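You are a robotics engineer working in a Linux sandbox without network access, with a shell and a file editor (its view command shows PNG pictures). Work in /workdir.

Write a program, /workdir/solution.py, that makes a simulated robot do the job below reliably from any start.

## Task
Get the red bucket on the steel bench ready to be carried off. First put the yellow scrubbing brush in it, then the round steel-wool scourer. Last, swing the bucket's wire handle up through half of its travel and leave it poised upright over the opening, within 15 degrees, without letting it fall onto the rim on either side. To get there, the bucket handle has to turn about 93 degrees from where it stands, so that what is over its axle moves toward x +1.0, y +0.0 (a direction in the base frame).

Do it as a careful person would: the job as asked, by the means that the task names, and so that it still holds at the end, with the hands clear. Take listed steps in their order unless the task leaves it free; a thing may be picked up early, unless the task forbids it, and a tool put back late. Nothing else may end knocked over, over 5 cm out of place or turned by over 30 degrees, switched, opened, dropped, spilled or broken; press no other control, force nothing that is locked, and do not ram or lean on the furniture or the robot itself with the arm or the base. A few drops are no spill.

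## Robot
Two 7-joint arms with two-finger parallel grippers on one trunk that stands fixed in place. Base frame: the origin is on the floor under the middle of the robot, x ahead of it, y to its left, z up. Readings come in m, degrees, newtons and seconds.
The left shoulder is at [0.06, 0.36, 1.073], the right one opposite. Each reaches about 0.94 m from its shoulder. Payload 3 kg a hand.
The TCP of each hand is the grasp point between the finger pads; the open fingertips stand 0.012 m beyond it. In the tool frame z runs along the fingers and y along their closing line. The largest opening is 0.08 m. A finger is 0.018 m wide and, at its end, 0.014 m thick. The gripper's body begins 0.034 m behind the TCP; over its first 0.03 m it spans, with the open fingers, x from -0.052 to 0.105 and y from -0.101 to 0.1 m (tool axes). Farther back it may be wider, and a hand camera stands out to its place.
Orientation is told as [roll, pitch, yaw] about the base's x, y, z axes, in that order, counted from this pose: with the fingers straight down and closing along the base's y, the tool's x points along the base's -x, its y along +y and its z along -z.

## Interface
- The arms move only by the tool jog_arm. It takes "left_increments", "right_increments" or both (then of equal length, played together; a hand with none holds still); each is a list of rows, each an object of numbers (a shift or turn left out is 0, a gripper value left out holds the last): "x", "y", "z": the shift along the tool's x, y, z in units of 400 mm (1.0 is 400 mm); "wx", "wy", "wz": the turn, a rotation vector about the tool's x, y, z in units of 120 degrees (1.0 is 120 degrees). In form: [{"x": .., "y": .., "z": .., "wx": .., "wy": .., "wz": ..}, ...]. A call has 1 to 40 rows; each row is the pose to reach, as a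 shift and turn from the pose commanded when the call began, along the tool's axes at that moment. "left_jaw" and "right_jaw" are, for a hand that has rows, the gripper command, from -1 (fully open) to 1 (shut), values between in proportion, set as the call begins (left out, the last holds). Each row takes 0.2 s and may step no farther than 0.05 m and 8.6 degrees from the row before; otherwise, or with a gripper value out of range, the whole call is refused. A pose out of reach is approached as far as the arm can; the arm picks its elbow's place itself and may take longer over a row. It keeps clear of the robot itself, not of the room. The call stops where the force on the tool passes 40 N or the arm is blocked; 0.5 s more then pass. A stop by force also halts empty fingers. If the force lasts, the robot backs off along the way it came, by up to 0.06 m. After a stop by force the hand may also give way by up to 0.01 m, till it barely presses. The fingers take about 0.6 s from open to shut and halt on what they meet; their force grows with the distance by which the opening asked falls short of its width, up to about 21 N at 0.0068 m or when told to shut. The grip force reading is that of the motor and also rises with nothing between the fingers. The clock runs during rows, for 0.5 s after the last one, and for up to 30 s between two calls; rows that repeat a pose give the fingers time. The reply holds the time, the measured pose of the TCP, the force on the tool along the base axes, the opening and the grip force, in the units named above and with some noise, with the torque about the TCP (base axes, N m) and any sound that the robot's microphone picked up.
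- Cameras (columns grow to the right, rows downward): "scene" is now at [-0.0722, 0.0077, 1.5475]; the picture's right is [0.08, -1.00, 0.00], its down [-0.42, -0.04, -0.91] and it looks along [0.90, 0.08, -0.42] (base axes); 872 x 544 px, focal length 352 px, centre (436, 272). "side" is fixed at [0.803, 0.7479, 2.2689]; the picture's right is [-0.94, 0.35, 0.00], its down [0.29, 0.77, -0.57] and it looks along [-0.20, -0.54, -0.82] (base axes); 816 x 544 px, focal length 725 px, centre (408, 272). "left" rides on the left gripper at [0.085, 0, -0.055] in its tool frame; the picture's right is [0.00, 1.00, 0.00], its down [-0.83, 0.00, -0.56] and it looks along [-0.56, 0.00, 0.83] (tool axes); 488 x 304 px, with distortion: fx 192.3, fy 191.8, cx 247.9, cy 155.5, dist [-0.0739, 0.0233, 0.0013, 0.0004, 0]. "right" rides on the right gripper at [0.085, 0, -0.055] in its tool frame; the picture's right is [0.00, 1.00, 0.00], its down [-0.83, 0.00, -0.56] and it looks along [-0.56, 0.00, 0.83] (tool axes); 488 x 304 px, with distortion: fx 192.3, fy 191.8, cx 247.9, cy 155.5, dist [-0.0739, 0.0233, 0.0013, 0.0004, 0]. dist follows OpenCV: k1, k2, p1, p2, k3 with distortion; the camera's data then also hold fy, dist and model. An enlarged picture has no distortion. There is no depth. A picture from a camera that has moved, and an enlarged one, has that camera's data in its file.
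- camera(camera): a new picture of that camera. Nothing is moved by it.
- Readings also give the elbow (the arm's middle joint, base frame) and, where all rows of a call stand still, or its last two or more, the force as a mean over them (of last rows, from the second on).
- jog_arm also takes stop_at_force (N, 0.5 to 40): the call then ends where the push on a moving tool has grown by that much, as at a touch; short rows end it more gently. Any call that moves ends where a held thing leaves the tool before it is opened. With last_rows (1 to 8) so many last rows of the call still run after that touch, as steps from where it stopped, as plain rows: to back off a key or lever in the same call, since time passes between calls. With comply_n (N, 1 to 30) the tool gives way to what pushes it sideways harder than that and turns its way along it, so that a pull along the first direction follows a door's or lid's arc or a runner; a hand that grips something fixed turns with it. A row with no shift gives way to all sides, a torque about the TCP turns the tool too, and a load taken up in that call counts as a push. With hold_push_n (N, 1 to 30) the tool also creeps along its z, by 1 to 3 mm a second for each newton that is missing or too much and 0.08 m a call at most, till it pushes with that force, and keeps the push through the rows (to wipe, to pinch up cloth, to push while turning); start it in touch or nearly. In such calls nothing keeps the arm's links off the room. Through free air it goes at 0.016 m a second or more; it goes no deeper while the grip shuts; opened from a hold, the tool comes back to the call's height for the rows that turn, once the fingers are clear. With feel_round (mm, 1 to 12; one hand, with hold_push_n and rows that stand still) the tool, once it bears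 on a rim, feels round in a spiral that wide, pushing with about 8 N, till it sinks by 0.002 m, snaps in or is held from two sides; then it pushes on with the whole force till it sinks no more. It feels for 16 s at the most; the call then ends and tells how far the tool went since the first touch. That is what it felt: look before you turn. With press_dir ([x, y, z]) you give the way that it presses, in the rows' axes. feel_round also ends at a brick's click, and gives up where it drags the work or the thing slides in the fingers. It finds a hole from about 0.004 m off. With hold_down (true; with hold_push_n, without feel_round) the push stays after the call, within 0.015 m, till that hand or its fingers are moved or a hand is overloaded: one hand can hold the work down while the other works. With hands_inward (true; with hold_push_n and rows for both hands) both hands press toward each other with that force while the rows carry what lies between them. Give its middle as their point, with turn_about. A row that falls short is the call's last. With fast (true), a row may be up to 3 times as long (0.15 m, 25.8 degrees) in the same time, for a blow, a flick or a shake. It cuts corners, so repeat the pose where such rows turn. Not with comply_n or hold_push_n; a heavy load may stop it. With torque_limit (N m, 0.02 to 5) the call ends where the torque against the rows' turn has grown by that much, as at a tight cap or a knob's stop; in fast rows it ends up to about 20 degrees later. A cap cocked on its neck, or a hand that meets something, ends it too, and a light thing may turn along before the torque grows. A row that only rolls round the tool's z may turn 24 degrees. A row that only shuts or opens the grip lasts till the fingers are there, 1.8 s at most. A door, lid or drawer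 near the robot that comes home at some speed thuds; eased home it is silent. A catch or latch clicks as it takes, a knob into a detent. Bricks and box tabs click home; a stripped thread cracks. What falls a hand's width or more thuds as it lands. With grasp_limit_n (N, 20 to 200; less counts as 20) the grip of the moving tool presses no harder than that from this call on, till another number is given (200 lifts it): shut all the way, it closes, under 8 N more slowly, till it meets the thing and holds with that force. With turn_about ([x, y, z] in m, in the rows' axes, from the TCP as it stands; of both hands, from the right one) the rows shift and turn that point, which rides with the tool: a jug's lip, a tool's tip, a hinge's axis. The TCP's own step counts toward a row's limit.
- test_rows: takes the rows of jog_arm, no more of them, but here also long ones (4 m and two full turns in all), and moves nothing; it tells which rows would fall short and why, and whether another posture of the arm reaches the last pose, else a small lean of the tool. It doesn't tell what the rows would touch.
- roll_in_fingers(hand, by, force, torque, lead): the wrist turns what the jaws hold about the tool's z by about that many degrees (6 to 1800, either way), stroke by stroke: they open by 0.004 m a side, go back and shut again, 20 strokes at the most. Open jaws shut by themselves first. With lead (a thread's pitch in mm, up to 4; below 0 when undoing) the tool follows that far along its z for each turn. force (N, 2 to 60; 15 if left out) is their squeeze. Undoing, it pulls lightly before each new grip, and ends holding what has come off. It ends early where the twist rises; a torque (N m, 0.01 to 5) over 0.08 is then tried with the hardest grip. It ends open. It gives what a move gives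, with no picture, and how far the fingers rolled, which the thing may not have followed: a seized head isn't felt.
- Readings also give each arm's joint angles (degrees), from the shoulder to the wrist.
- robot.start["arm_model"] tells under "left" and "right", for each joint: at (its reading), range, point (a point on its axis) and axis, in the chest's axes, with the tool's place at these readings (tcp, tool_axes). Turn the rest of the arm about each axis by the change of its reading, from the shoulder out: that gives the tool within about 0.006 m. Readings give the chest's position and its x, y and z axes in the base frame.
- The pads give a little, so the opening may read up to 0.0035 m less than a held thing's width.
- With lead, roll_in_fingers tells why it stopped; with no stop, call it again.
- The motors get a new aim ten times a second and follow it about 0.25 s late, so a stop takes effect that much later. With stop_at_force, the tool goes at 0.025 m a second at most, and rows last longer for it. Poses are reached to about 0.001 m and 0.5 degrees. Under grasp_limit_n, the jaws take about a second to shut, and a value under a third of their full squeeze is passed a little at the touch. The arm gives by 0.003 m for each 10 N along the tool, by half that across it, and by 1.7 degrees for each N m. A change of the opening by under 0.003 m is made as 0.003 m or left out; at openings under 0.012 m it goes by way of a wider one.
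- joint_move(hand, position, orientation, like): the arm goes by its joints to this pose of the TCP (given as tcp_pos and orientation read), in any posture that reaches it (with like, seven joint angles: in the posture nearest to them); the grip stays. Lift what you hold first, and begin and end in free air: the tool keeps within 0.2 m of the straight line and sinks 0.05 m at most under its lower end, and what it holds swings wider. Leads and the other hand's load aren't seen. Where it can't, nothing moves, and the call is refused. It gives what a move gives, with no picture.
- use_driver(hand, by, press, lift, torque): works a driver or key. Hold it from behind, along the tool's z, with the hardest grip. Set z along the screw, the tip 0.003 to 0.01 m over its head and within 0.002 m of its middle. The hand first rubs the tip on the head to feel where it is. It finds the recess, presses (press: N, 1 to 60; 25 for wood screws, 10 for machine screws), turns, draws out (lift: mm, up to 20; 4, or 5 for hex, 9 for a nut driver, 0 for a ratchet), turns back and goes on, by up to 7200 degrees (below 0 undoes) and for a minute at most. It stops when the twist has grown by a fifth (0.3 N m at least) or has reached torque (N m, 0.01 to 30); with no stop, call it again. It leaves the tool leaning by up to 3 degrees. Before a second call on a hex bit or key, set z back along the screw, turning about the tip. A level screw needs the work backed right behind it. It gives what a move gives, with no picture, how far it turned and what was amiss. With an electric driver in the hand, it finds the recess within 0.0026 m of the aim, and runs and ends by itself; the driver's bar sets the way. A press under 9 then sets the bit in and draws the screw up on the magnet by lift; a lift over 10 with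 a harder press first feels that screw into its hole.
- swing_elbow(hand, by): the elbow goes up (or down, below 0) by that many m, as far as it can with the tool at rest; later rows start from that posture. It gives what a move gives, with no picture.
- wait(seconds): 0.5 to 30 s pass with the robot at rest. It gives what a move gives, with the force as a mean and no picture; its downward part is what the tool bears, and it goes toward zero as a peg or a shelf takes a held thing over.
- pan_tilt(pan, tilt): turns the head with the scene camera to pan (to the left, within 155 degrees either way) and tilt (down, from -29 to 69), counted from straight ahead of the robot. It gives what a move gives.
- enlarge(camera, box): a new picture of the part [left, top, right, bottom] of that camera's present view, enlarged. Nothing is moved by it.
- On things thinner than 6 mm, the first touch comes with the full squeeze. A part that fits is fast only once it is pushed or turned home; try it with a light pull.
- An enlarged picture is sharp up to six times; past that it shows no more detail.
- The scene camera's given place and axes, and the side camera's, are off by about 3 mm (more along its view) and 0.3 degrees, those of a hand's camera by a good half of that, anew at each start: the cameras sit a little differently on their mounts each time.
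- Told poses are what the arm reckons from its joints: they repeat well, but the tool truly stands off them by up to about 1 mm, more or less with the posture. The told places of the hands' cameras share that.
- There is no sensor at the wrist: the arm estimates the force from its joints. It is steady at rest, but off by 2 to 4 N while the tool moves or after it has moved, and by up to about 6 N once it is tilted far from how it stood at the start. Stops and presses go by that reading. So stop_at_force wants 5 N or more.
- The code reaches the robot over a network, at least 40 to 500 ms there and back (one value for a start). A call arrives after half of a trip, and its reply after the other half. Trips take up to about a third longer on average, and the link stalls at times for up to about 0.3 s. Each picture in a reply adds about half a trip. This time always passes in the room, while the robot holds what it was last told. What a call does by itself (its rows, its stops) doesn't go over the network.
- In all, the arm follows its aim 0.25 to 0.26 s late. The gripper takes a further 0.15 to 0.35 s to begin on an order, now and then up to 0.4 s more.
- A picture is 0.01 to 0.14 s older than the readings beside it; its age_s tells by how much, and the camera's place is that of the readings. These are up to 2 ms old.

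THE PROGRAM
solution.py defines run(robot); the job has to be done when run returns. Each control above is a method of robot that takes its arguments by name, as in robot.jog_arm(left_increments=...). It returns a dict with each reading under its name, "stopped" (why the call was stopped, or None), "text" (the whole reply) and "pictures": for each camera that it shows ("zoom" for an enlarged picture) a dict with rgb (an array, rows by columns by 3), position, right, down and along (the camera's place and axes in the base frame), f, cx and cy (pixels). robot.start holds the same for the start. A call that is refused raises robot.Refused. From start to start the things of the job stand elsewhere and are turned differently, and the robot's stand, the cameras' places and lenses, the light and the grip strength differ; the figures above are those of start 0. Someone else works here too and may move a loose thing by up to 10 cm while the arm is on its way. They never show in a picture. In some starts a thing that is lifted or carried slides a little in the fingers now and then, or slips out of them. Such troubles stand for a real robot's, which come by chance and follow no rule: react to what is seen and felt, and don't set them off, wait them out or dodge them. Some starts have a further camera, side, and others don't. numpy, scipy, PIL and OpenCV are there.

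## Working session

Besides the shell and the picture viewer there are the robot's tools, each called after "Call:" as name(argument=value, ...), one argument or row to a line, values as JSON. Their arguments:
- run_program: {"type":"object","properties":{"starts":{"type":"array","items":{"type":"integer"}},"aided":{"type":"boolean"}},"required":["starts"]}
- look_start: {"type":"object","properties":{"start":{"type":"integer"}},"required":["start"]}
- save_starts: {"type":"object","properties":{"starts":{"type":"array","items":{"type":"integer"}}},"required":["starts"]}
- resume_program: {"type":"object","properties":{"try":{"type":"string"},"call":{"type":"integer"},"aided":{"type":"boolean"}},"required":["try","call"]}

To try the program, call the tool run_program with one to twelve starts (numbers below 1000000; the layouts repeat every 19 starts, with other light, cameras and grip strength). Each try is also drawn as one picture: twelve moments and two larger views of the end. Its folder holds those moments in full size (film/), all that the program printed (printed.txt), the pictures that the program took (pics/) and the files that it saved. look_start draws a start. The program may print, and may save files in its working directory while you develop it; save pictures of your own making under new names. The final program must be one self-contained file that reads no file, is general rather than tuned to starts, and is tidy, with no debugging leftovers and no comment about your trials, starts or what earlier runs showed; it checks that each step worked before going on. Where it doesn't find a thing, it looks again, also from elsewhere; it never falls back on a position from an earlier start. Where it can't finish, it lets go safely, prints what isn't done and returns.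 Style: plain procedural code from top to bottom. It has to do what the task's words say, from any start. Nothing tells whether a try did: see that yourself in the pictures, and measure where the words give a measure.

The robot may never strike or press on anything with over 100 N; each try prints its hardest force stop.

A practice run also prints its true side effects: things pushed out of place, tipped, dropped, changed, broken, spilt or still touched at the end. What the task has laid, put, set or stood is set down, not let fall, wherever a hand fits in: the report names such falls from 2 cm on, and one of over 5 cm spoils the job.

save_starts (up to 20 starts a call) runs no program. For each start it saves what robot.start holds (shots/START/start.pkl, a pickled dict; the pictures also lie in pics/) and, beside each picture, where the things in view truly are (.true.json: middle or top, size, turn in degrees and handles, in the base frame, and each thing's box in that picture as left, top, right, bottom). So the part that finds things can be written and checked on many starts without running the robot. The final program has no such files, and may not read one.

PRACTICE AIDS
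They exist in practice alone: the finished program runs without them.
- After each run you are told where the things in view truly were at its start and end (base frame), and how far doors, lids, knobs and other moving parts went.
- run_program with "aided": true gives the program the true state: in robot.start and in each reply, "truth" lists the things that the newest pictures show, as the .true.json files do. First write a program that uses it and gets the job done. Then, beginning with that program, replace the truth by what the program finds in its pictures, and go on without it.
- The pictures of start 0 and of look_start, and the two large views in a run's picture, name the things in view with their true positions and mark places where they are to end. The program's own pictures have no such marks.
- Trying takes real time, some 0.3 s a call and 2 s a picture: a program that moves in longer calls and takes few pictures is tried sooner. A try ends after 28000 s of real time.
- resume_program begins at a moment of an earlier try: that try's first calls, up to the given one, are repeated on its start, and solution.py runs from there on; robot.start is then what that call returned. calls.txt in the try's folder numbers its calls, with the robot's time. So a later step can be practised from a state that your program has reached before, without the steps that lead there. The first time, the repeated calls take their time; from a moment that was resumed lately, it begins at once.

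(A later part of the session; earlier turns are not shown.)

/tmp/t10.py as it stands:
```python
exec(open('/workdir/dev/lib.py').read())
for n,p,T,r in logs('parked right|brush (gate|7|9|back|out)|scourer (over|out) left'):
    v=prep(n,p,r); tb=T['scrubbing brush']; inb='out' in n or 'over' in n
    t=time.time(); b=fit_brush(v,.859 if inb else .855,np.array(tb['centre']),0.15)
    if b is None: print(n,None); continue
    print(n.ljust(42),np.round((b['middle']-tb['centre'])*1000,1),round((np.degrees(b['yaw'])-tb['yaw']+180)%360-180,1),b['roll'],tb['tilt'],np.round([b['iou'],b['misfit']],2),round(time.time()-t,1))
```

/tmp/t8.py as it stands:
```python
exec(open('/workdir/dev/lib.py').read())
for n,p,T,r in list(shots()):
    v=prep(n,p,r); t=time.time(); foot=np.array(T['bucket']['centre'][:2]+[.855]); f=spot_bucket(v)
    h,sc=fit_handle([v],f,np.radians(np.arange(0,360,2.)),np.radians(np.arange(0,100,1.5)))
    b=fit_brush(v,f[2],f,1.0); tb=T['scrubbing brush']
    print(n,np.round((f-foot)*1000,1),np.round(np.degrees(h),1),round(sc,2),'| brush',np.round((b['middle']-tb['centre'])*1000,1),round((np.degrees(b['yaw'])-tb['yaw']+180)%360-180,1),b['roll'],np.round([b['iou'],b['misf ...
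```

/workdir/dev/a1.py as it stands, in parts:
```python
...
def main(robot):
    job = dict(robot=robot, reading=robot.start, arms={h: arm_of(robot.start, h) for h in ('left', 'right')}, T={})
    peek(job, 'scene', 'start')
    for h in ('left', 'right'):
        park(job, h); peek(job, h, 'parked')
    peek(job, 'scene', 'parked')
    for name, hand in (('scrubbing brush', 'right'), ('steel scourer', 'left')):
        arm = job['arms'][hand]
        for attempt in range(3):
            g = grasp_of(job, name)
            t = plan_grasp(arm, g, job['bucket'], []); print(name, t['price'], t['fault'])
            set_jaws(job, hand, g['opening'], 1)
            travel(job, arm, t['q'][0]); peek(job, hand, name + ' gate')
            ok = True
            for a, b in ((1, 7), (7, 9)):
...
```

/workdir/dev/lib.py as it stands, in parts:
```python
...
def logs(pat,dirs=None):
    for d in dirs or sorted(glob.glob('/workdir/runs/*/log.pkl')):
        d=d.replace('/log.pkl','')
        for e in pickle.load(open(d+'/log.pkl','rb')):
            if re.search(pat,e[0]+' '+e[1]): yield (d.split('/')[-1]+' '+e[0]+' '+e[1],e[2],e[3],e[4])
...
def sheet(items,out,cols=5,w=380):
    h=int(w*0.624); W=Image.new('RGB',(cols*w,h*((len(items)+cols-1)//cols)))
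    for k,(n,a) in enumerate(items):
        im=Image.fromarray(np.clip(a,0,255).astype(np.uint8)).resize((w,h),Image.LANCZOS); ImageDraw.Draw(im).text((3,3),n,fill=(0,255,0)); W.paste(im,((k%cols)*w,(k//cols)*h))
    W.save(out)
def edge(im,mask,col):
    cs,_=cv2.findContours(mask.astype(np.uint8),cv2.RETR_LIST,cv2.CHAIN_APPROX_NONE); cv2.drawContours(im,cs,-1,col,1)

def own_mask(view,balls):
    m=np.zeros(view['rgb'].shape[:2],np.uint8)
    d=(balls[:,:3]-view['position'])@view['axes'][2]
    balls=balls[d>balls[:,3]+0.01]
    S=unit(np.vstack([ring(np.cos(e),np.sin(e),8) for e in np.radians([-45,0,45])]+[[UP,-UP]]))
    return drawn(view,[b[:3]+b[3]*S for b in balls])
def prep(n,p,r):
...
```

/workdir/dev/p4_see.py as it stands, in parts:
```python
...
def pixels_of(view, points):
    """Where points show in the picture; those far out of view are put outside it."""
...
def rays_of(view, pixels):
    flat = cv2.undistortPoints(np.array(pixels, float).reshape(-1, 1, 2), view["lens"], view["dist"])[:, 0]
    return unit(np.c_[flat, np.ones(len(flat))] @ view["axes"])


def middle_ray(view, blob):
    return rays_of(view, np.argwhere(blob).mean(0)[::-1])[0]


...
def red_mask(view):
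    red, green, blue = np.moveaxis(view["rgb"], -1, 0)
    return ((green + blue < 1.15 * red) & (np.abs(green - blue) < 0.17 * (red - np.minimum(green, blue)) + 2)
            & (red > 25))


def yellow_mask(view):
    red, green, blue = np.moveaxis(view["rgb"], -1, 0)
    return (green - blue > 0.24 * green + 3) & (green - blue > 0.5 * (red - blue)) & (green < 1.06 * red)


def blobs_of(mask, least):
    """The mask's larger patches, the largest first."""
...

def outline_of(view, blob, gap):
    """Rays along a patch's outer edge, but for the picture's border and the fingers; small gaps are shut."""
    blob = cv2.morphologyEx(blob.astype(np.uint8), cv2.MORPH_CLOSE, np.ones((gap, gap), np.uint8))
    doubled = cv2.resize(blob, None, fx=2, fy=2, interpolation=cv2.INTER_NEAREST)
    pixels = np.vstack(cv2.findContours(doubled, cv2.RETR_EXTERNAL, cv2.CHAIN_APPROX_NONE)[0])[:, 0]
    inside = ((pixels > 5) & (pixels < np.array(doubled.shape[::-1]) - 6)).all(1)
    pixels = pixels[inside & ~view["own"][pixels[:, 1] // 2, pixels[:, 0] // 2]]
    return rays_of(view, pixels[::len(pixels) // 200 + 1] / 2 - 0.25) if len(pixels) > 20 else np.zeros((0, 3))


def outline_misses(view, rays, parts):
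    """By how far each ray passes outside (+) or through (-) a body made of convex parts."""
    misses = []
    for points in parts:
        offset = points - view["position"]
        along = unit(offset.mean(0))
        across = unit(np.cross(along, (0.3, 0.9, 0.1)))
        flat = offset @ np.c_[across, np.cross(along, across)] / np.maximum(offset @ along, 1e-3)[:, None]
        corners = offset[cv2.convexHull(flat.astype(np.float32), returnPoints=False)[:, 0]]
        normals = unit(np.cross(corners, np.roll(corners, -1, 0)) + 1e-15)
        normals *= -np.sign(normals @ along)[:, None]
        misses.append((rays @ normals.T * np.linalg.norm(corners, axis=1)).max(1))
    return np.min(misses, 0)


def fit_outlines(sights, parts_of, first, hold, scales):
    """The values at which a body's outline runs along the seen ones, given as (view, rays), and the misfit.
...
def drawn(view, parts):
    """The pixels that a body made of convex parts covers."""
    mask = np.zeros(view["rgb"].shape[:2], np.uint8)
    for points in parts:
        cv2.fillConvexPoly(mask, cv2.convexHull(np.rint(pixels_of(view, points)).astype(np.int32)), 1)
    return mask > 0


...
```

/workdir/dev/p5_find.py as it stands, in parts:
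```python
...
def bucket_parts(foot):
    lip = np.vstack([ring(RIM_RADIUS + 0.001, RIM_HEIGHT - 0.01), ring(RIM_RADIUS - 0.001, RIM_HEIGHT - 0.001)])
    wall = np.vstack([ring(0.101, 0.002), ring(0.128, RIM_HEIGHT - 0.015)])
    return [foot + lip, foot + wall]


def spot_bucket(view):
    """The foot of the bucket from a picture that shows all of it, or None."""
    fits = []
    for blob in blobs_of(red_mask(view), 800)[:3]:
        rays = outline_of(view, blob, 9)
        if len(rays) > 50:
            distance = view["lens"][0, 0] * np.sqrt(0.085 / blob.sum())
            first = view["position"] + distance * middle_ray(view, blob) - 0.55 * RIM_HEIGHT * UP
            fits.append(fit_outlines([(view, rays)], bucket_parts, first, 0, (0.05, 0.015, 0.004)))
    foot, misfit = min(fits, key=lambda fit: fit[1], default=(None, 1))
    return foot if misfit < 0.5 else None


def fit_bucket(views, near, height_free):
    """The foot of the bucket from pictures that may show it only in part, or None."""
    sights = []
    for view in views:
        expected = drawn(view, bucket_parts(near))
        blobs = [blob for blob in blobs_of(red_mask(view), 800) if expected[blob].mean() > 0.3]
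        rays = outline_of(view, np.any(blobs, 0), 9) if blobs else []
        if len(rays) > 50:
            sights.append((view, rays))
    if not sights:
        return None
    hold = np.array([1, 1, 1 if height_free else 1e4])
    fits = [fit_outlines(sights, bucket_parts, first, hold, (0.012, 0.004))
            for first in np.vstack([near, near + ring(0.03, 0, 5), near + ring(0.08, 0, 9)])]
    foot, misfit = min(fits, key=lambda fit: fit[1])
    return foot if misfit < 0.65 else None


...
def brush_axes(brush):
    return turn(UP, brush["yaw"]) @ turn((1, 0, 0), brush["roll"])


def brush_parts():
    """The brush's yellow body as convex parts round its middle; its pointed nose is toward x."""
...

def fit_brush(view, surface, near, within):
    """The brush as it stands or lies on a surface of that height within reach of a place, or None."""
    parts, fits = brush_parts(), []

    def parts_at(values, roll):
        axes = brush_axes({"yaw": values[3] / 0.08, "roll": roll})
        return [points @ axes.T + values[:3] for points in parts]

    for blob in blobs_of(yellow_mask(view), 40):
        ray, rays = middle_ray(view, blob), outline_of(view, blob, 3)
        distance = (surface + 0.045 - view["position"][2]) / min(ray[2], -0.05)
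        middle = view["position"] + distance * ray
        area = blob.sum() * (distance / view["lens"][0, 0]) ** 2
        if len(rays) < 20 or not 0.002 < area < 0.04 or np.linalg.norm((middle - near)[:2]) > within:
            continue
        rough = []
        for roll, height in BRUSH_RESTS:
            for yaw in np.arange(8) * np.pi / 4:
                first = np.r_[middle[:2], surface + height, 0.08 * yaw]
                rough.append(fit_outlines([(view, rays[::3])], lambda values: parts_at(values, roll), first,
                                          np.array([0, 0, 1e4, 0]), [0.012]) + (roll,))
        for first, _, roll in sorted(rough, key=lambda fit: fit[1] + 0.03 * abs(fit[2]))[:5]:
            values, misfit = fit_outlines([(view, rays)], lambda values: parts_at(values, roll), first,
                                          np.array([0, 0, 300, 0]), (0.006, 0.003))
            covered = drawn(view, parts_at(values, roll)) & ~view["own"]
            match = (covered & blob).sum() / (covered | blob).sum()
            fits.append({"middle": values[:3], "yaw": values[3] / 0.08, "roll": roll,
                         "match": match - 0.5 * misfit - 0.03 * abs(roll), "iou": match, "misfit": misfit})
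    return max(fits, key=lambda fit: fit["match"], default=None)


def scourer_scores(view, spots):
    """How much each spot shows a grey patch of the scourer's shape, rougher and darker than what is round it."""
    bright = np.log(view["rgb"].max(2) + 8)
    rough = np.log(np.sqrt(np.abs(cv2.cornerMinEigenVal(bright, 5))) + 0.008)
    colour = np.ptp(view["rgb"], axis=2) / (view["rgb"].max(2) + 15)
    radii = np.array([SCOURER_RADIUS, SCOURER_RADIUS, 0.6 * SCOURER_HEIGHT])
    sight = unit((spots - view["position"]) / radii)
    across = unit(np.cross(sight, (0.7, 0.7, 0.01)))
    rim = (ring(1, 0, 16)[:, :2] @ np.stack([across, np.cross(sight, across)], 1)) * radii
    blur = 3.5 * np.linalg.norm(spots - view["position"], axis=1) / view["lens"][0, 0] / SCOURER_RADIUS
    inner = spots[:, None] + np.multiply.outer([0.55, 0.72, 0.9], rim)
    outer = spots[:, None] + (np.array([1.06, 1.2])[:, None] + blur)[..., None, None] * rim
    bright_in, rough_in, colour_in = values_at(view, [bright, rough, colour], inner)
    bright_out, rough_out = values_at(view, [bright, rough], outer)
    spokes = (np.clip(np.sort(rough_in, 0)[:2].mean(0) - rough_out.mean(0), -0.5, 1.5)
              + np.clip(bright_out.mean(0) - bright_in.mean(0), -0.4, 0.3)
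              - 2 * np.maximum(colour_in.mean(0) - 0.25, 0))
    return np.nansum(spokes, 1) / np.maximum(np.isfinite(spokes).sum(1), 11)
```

```bash
cd /workdir; cat > /tmp/t11.py <<'E'
exec(open('/workdir/dev/lib.py').read())
it=[]
for n,p,T,r in logs('brush (out)|scourer (over|out) left'):
    v=prep(n,p,r); tb=T['scrubbing brush']; c=np.array(tb['centre'])
    im=np.clip(v['rgb']*1.5,0,255).astype(np.uint8).copy()
    for b in blobs_of(yellow_mask(v),40): edge(im,b,(0,255,0))
    b=fit_brush(v,.859,c,0.15)
    if b: edge(im,drawn(v,[x@brush_axes(b).T+b['middle'] for x in brush_parts()]),(0,0,255))
    px=pixels_of(v,c); h=int(0.1/np.linalg.norm(c-v['position'])*v['lens'][0,0]); im=cv2.copyMakeBorder(im,600,600,600,600,cv2.BORDER_CONSTANT); x,y=int(px[0])+600,int(px[1])+600
    it.append((n[4:],im[y-h:y+h,x-int(1.6*h):x+int(1.6*h)]))
sheet(it,'/workdir/viz/a.png',cols=6,w=320)
E
python /tmp/t11.py
```

```text
(no output)
```

View /workdir/viz/a.png

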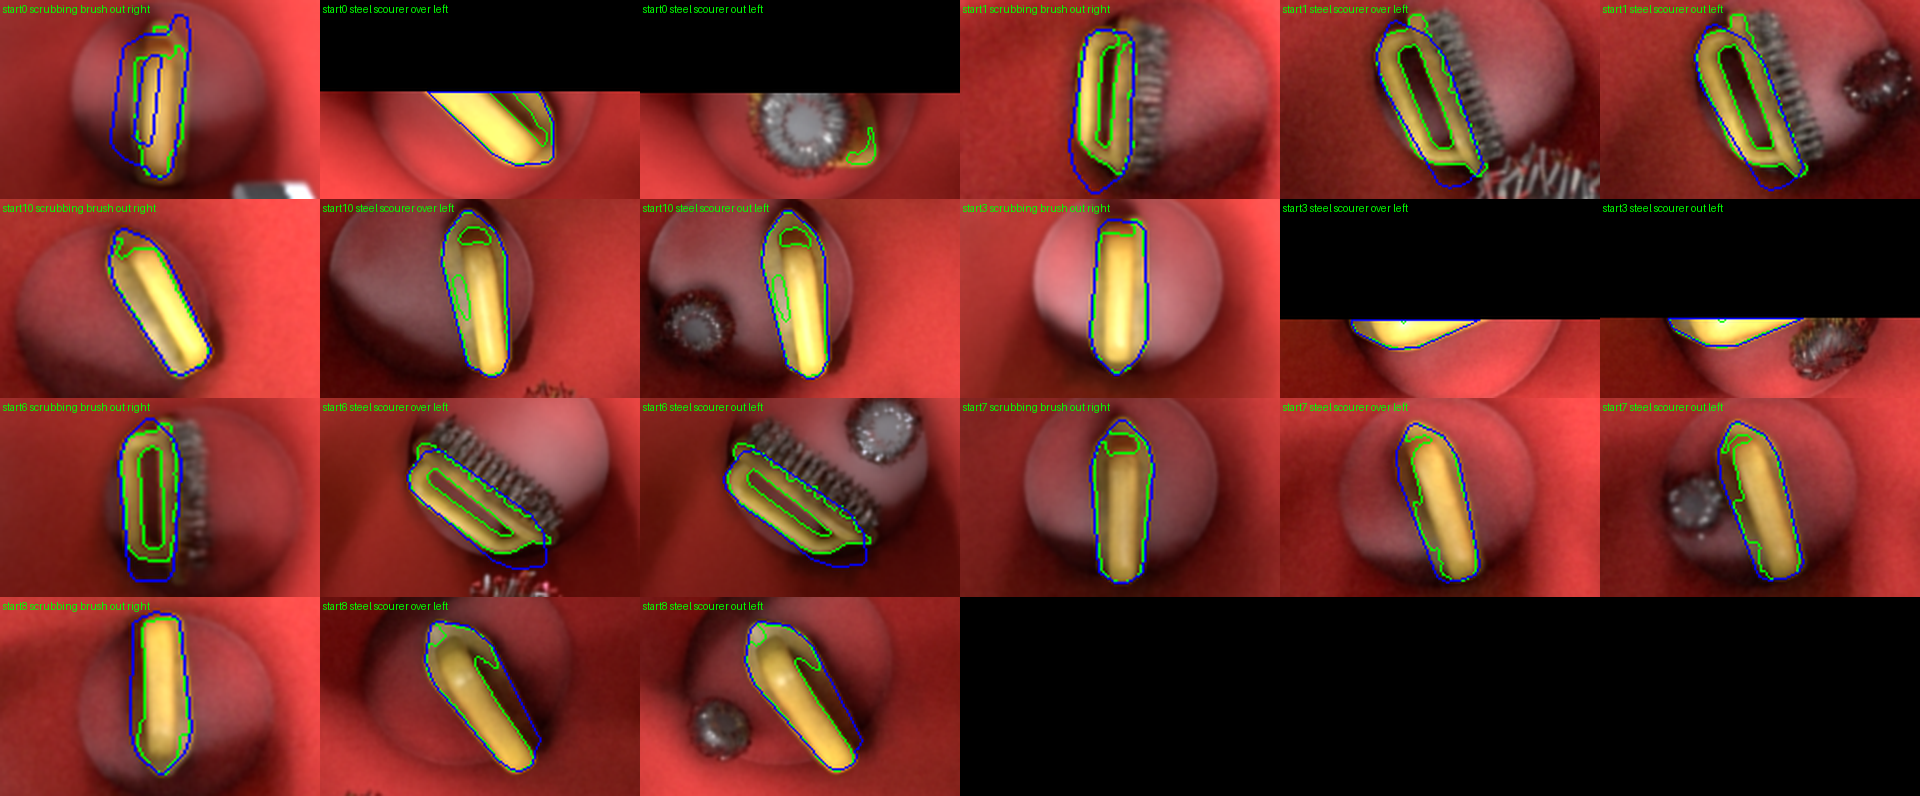

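```bash
cd /workdir; python - <<'E'
s=open('/workdir/dev/p4_see.py').read()
s=s.replace("cv2.RETR_EXTERNAL, cv2.CHAIN_APPROX_NONE","cv2.RETR_LIST, cv2.CHAIN_APPROX_NONE").replace("a patch's outer edge,","a patch's edges,")
s=s.replace("(green - blue > 0.5 * (red - blue))","(green - blue > 0.42 * (red - blue))")
open('/workdir/dev/p4_see.py','w').write(s)
s=open('/workdir/dev/p5_find.py').read()
a=s.index("def fit_brush"); b=s.index("def scourer_scores")
s=s[:a]+'''def fit_brush(view, surface, near, within):
    """The brush as it stands or lies on a surface of that height, within that reach of a place, or None."""
    parts, hold, fits = brush_parts(), np.array([0, 0, 1e3, 0]), []

    def parts_at(values):
        axes = brush_axes({"yaw": values[3] / 0.08, "roll": roll})
        return [points @ axes.T + values[:3] for points in parts]

    for blob in blobs_of(yellow_mask(view), 40):
        ray, rays = middle_ray(view, blob), outline_of(view, blob, 3)
        distance = (surface + 0.045 - view["position"][2]) / min(ray[2], -0.05)
        middle = view["position"] + distance * ray
        area = blob.sum() * (distance / view["lens"][0, 0]) ** 2
        if len(rays) < 20 or not 0.002 < area < 0.04 or np.linalg.norm((middle - near)[:2]) > within:
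            continue
        for roll, height in BRUSH_RESTS:
            rough = [fit_outlines([(view, rays[::3])], parts_at, np.r_[middle[:2], surface + height, 0.08 * yaw],
                                  hold, [0.012]) for yaw in np.arange(8) * np.pi / 4]
            for first, _ in sorted(rough, key=lambda fit: fit[1])[:3]:
                values, misfit = fit_outlines([(view, rays)], parts_at, first, hold, (0.006, 0.003))
                covered = drawn(view, parts_at(values)) & ~view["own"]
                match = (covered & blob).sum() / (covered | blob).sum() - 0.5 * misfit - 0.03 * abs(roll)
                fits.append({"middle": values[:3], "yaw": values[3] / 0.08, "roll": roll, "match": match})
    return max(fits, key=lambda fit: fit["match"], default=None)


'''+s[b:]
open('/workdir/dev/p5_find.py','w').write(s)
E
sed -i "s/np.round(\[b\['iou'\],b\['misfit'\]\],2)/round(b['match'],2)/" /tmp/t10.py /tmp/t8.py; python /tmp/t10.py; python /tmp/t8.py
```

```text
005_start0 parked right                    [6.2 0.8 0.6] 0.7 0.0 0 0.9 1.2
005_start0 scrubbing brush gate right      [ 4.2  3.9 -0.6] 0.1 0.0 0 0.83 1.2
005_start0 scrubbing brush 7 right         [ 0.7  1.5 -0.6] 0.3 0.0 0 0.83 1.2
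005_start0 scrubbing brush 9 right         [-0.1  1.2 -1.2] 0.6 0.0 0 0.83 1.1
005_start0 scrubbing brush out right       [-0.6  1.9 -0.7] 1.6 0.0 0 0.62 1.3
005_start0 steel scourer over left         [-1.2  0.9  0.1] -0.6 0.0 0 0.69 1.1
005_start0 steel scourer out left None
006_start1 parked right                    [-1.1 -1.1  0.7] 0.5 0.0 0 0.84 1.0
006_start1 scrubbing brush gate right      [-0.2 -1.1  0.2] -0.5 0.0 0 0.94 1.1
006_start1 scrubbing brush 7 right         [ 0.1 -2.1  0.9] -0.1 0.0 0 0.79 1.2
006_start1 scrubbing brush 9 right         [-0.  -2.5 -0.1] 0.1 0.0 0 0.84 1.0
006_start1 scrubbing brush out right       [-3.3  1.5 -0.1] -0.6 1.85 106 0.49 1.1
006_start1 steel scourer over left         [-0.3  1.6  0.1] -0.3 1.85 106 0.6 1.0
006_start1 steel scourer out left          [-0.6  1.4  0.3] -1.0 1.85 106 0.59 1.1
006_start10 parked right                   [ 2.8 -0.8  0.5] -1.5 0.0 0 0.89 1.1
006_start10 scrubbing brush gate right     [ 1.1 -0.5  0.2] -0.8 0.0 0 0.85 1.1
006_start10 scrubbing brush 7 right        [0.8 3.3 0.5] 0.0 0.0 0 0.86 1.2
006_start10 scrubbing brush back right     [ 0.8 -0.7 -0.2] -0.2 0.0 0 0.87 1.1
006_start10 scrubbing brush gate right     [ 1.3 -0.8 -0. ] -0.2 0.0 0 0.85 1.1
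006_start10 scrubbing brush 7 right        [-1.7  0.5  0.6] -0.0 0.0 0 0.91 1.0
006_start10 scrubbing brush 9 right        [-2.1  0.5 -0.2] 0.1 0.0 0 0.91 1.1
006_start10 scrubbing brush out right      [-1.4  1.5 -0.5] 0.0 0.0 0 0.87 1.1
006_start10 steel scourer over left        [ 0.5  1.  -0.4] -0.0 0.0 0 0.75 1.1
006_start10 steel scourer out left         [-1.   0.4 -0.5] -0.5 0.0 0 0.74 1.1
006_start3 parked right                    [1.7 0.4 0.5] 0.4 0.0 0 0.88 1.1
006_start3 scrubbing brush gate right      [-0.9  3.8 -0.3] 0.8 0.0 0 0.83 1.0
006_start3 scrubbing brush 7 right         [-0.4  2.4 -0.6] 1.1 0.0 0 0.9 1.1
006_start3 scrubbing brush 9 right         [-0.9  2.3 -0.8] 0.7 0.0 0 0.83 1.0
006_start3 scrubbing brush out right       [-3.8 -1.4 -0. ] -0.7 0.0 0 0.84 1.1
006_start3 steel scourer over left         [ 2.   3.5 -0. ] 0.5 0.0 0 0.94 1.3
006_start3 steel scourer out left          [ 1.6  3.9 -0. ] 0.3 0.0 0 0.94 1.2
006_start6 parked right                    [1.6 3.7 0.6] -0.8 0.0 0 0.86 1.0
006_start6 scrubbing brush gate right      [2.3 2.5 0.2] -0.5 0.0 0 0.91 1.0
006_start6 scrubbing brush 7 right         [-1.2  0.8  0.6] -0.4 0.0 0 0.88 1.1
006_start6 scrubbing brush 9 right         [-1.7  0.6  0.2] -0.3 0.0 0 0.85 1.1
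006_start6 scrubbing brush out right       [-0.4 -3.6 -0.2] -0.9 1.85 106 0.47 1.1
006_start6 steel scourer over left         [-1.9 -2.6 -0.1] -1.2 1.85 106 0.46 1.1
006_start6 steel scourer out left          [-1.8 -1.8 -0. ] -1.8 1.85 106 0.47 1.2
006_start7 parked right                    [ 3.5 -1.9 -0.1] 1.1 0.0 0 0.89 1.2
006_start7 scrubbing brush gate right      [ 2.   0.4 -0.2] -0.5 0.0 0 0.86 1.1
006_start7 scrubbing brush 7 right         [-0.8  2.  -0.3] 0.5 0.0 0 0.86 1.0
006_start7 scrubbing brush back right      [1.5 1.1 0. ] 0.6 0.0 0 0.91 1.1
006_start7 scrubbing brush gate right      [ 2.1  0.3 -0.3] 0.3 0.0 0 0.84 1.2
006_start7 scrubbing brush 7 right         [-0.1  0.3 -0.3] 0.7 0.0 0 0.87 1.1
006_start7 scrubbing brush 9 right         [-0.9  0.4 -1.5] 0.8 0.0 0 0.85 1.1
006_start7 scrubbing brush out right       [-4.3 -2.4 -0.2] 0.3 0.0 0 0.81 1.2
006_start7 steel scourer over left         [-2.6  0.9 -0.2] 0.1 0.0 0 0.71 1.1
006_start7 steel scourer out left          [-3.   0.7 -0. ] 0.4 0.0 0 0.8 1.1
006_start8 parked right                    [-3.4 -4.9  0.2] 0.3 0.0 0 0.9 1.2
006_start8 scrubbing brush gate right      [ 1.6 -4.9 -0.8] -0.7 0.0 0 0.86 1.4
006_start8 scrubbing brush 7 right         [-0.3 -4.1 -0.7] -0.3 0.0 0 0.84 1.2
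006_start8 scrubbing brush 9 right         [-0.3 -3.2 -1.2] -0.0 0.0 0 0.83 1.2
006_start8 scrubbing brush out right       [ 2.1  1.1 -0.8] -0.3 0.0 0 0.65 1.4
006_start8 steel scourer over left         [ 0.1  0.6 -0. ] 0.5 0.0 0 0.6 1.3
006_start8 steel scourer out left          [-0.2  0.8  0.1] 0.6 0.0 0 0.62 1.4
0 scene [ 5.   1.  -2.5] [180.1  92.9] 0.99 | brush [ 5.5 -1.1 -1.6] 0.7 0.0 0.86 3.6
1 scene [ 6.2  9.6 -4.4] [180.5  92.7] 0.99 | brush [ 2.9 10.  -4. ] 0.9 0.0 0.85 3.4
2 scene [0.8 2.4 2.4] [179.8  92.8] 0.98 | brush [0.7 1.9 2.9] 0.2 0.0 0.91 4.7
3 scene [-4.7  3.6  6.9] [179.9  93.3] 0.99 | brush [-6.2  3.9  7.2] -1.0 0.0 0.85 3.5
4 scene [-0.1  6.4  1.4] [180.2  92.8] 0.98 | brush [-2.2  6.7  2. ] 1.1 0.0 0.91 3.3
5 scene [-3.8  3.2 -3.3] [180.1  92.7] 0.98 | brush [-3.2  3.3 -2.8] 0.6 0.0 0.9 3.7
6 scene [-3.5  2.7 -5.8] [180.4  92.6] 0.98 | brush [-4.1  5.1 -5.3] 1.2 0.0 0.88 3.4
7 scene [ 1.7 -0.3 -5. ] [179.9  92.8] 0.99 | brush [ 3.6 -1.  -4.4] 0.8 0.0 0.92 3.7
8 scene [ 3.1  2.7 -1.8] [179.7  92.8] 0.99 | brush [ 2.3  2.9 -1.1] 0.1 0.0 0.9 4.0
9 scene [ 2.5  1.7 -5.6] [179.9  92.9] 0.99 | brush [-1.5 -0.  -5.4] 0.7 0.0 0.89 3.6
10 scene [-5.1 -4.6  1.5] [179.8  92.6] 0.98 | brush [-5.4 -5.7  2. ] -0.5 0.0 0.87 3.5
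11 scene [ 6.2 -1.7 -1.5] [179.8  93.1] 0.97 | brush [ 3.1 -2.4 -0.5] 1.7 0.0 0.79 3.3
12 scene [-0.4  1.8  0.3] [180.3  92.6] 0.99 | brush [1.5 2.3 0.8] 0.1 0.0 0.86 3.2
13 scene [0.  4.8 1.6] [179.6  93.1] 0.97 | brush [-2.3  4.9  2.2] 0.8 0.0 0.88 4.3
14 scene [-2.6  1.5  2. ] [180.  93.] 0.99 | brush [-1.2  0.   2.6] -0.8 0.0 0.88 3.3
15 scene [-3.   1.2 -5.5] [180.   92.7] 0.99 | brush [-3.5  2.  -5.2] -0.1 0.0 0.91 3.4
16 scene [-0.8  2.  -1.1] [180.   92.5] 0.98 | brush [-5.3  3.8 -0.5] -0.5 0.0 0.85 3.2
17 scene [-4.2 -0.2 -1.3] [180.3  92.8] 0.99 | brush [-7.3  2.4 -0.7] 0.4 0.0 0.87 3.3
18 scene [ 2.5  0.  -0.7] [179.9  92.9] 0.99 | brush [-1.2  1.2 -0.2] 0.2 0.0 0.9 3.3
```

```bash
cd /workdir; cat > /tmp/t12.py <<'E'
exec(open('/workdir/dev/lib.py').read())
it=[]
for n,p,T,r in logs('(over (left|right))|scourer out'):
    v=prep(n,p,r); foot=np.array(T['bucket']['centre'][:2]+[.855])
    im=np.clip(v['rgb']*1.2,0,255).astype(np.uint8).copy()
    f=fit_bucket([v],foot,False)
    for b in blobs_of(red_mask(v),800): edge(im,b,(0,255,0))
    edge(im,drawn(v,bucket_parts(f)),(0,0,255)); edge(im,v['own'],(255,255,0))
    it.append((n[4:]+str(np.round((f-foot)*1000)),im))
sheet(it[:20],'/workdir/viz/a.png',cols=4,w=488)
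E
python /tmp/t12.py
```

```text
Traceback (most recent call last):
  File "/tmp/t12.py", line 8, in <module>
    edge(im,drawn(v,bucket_parts(f)),(0,0,255)); edge(im,v['own'],(255,255,0))
                    ~~~~~~~~~~~~^^^
  File "p5_find", line 6, in bucket_parts
    f=fit_bucket([v],foot,False)
            ^^^^^^^^^^
TypeError: unsupported operand type(s) for +: 'NoneType' and 'float'
```

View /workdir/viz/a.png

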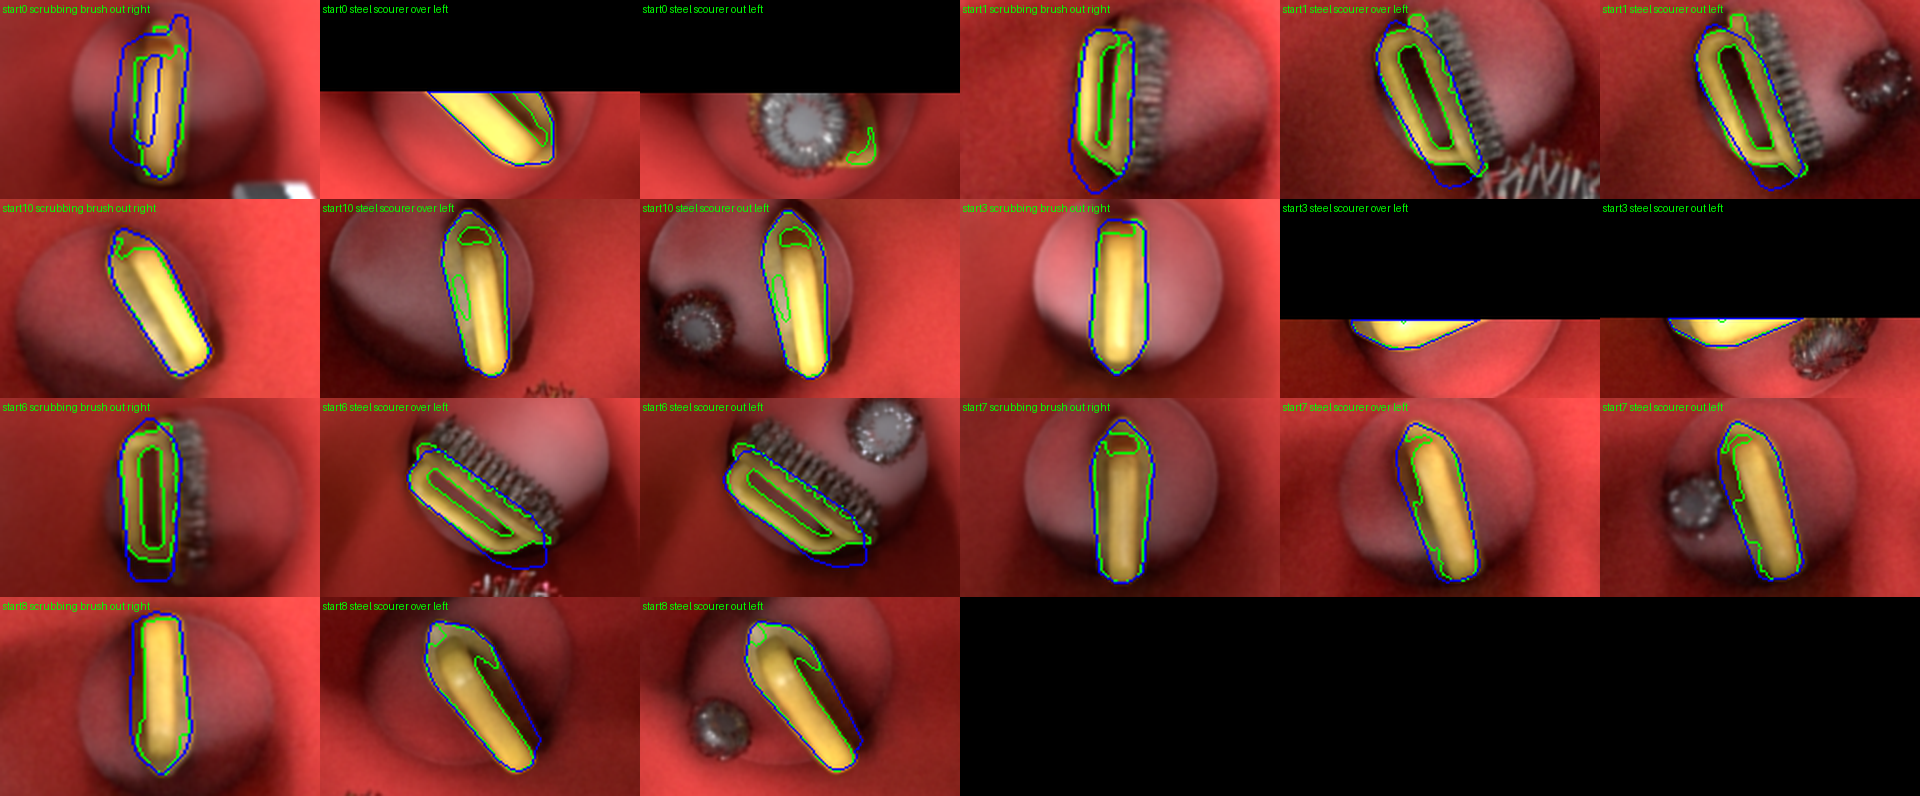

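```bash
cd /workdir; python - <<'E'
s=open('/workdir/dev/p4_see.py').read()
a=s.index("def outline_of"); b=s.index("def outline_misses")
s=s[:a]+'''def outline_of(view, blob, bulging=False):
    """Rays along a patch's edges, but for those at the picture's border and at the fingers.

    Of a bulging body, edges deep within its hull are left out too: they belong to what is in front of it.
    """
    blob = cv2.morphologyEx(blob.astype(np.uint8), cv2.MORPH_CLOSE, np.ones((3, 3), np.uint8))
    unused = np.pad(view["own"][3:-3, 3:-3], 3, constant_values=True)
    if bulging:
        hull = cv2.fillConvexPoly(np.zeros_like(blob), cv2.convexHull(cv2.findNonZero(blob)), 1)
        unused |= cv2.distanceTransform(hull, cv2.DIST_L2, 3) > 6
    doubled = cv2.resize(blob, None, fx=2, fy=2, interpolation=cv2.INTER_NEAREST)
    pixels = np.vstack(cv2.findContours(doubled, cv2.RETR_LIST, cv2.CHAIN_APPROX_NONE)[0])[:, 0]
    pixels = pixels[~unused[pixels[:, 1] // 2, pixels[:, 0] // 2]]
    return rays_of(view, pixels[::len(pixels) // 200 + 1] / 2 - 0.25) if len(pixels) > 20 else np.zeros((0, 3))


'''+s[b:]
open('/workdir/dev/p4_see.py','w').write(s)
s=open('/workdir/dev/p5_find.py').read()
s=s.replace("outline_of(view, blob, 9)","outline_of(view, blob, bulging=True)").replace("outline_of(view, np.any(blobs, 0), 9)","outline_of(view, np.any(blobs, 0), bulging=True)").replace("outline_of(view, blob, 3)","outline_of(view, blob)")
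open('/workdir/dev/p5_find.py','w').write(s)
E
python /tmp/t12.py
```

```text
(no output)
```

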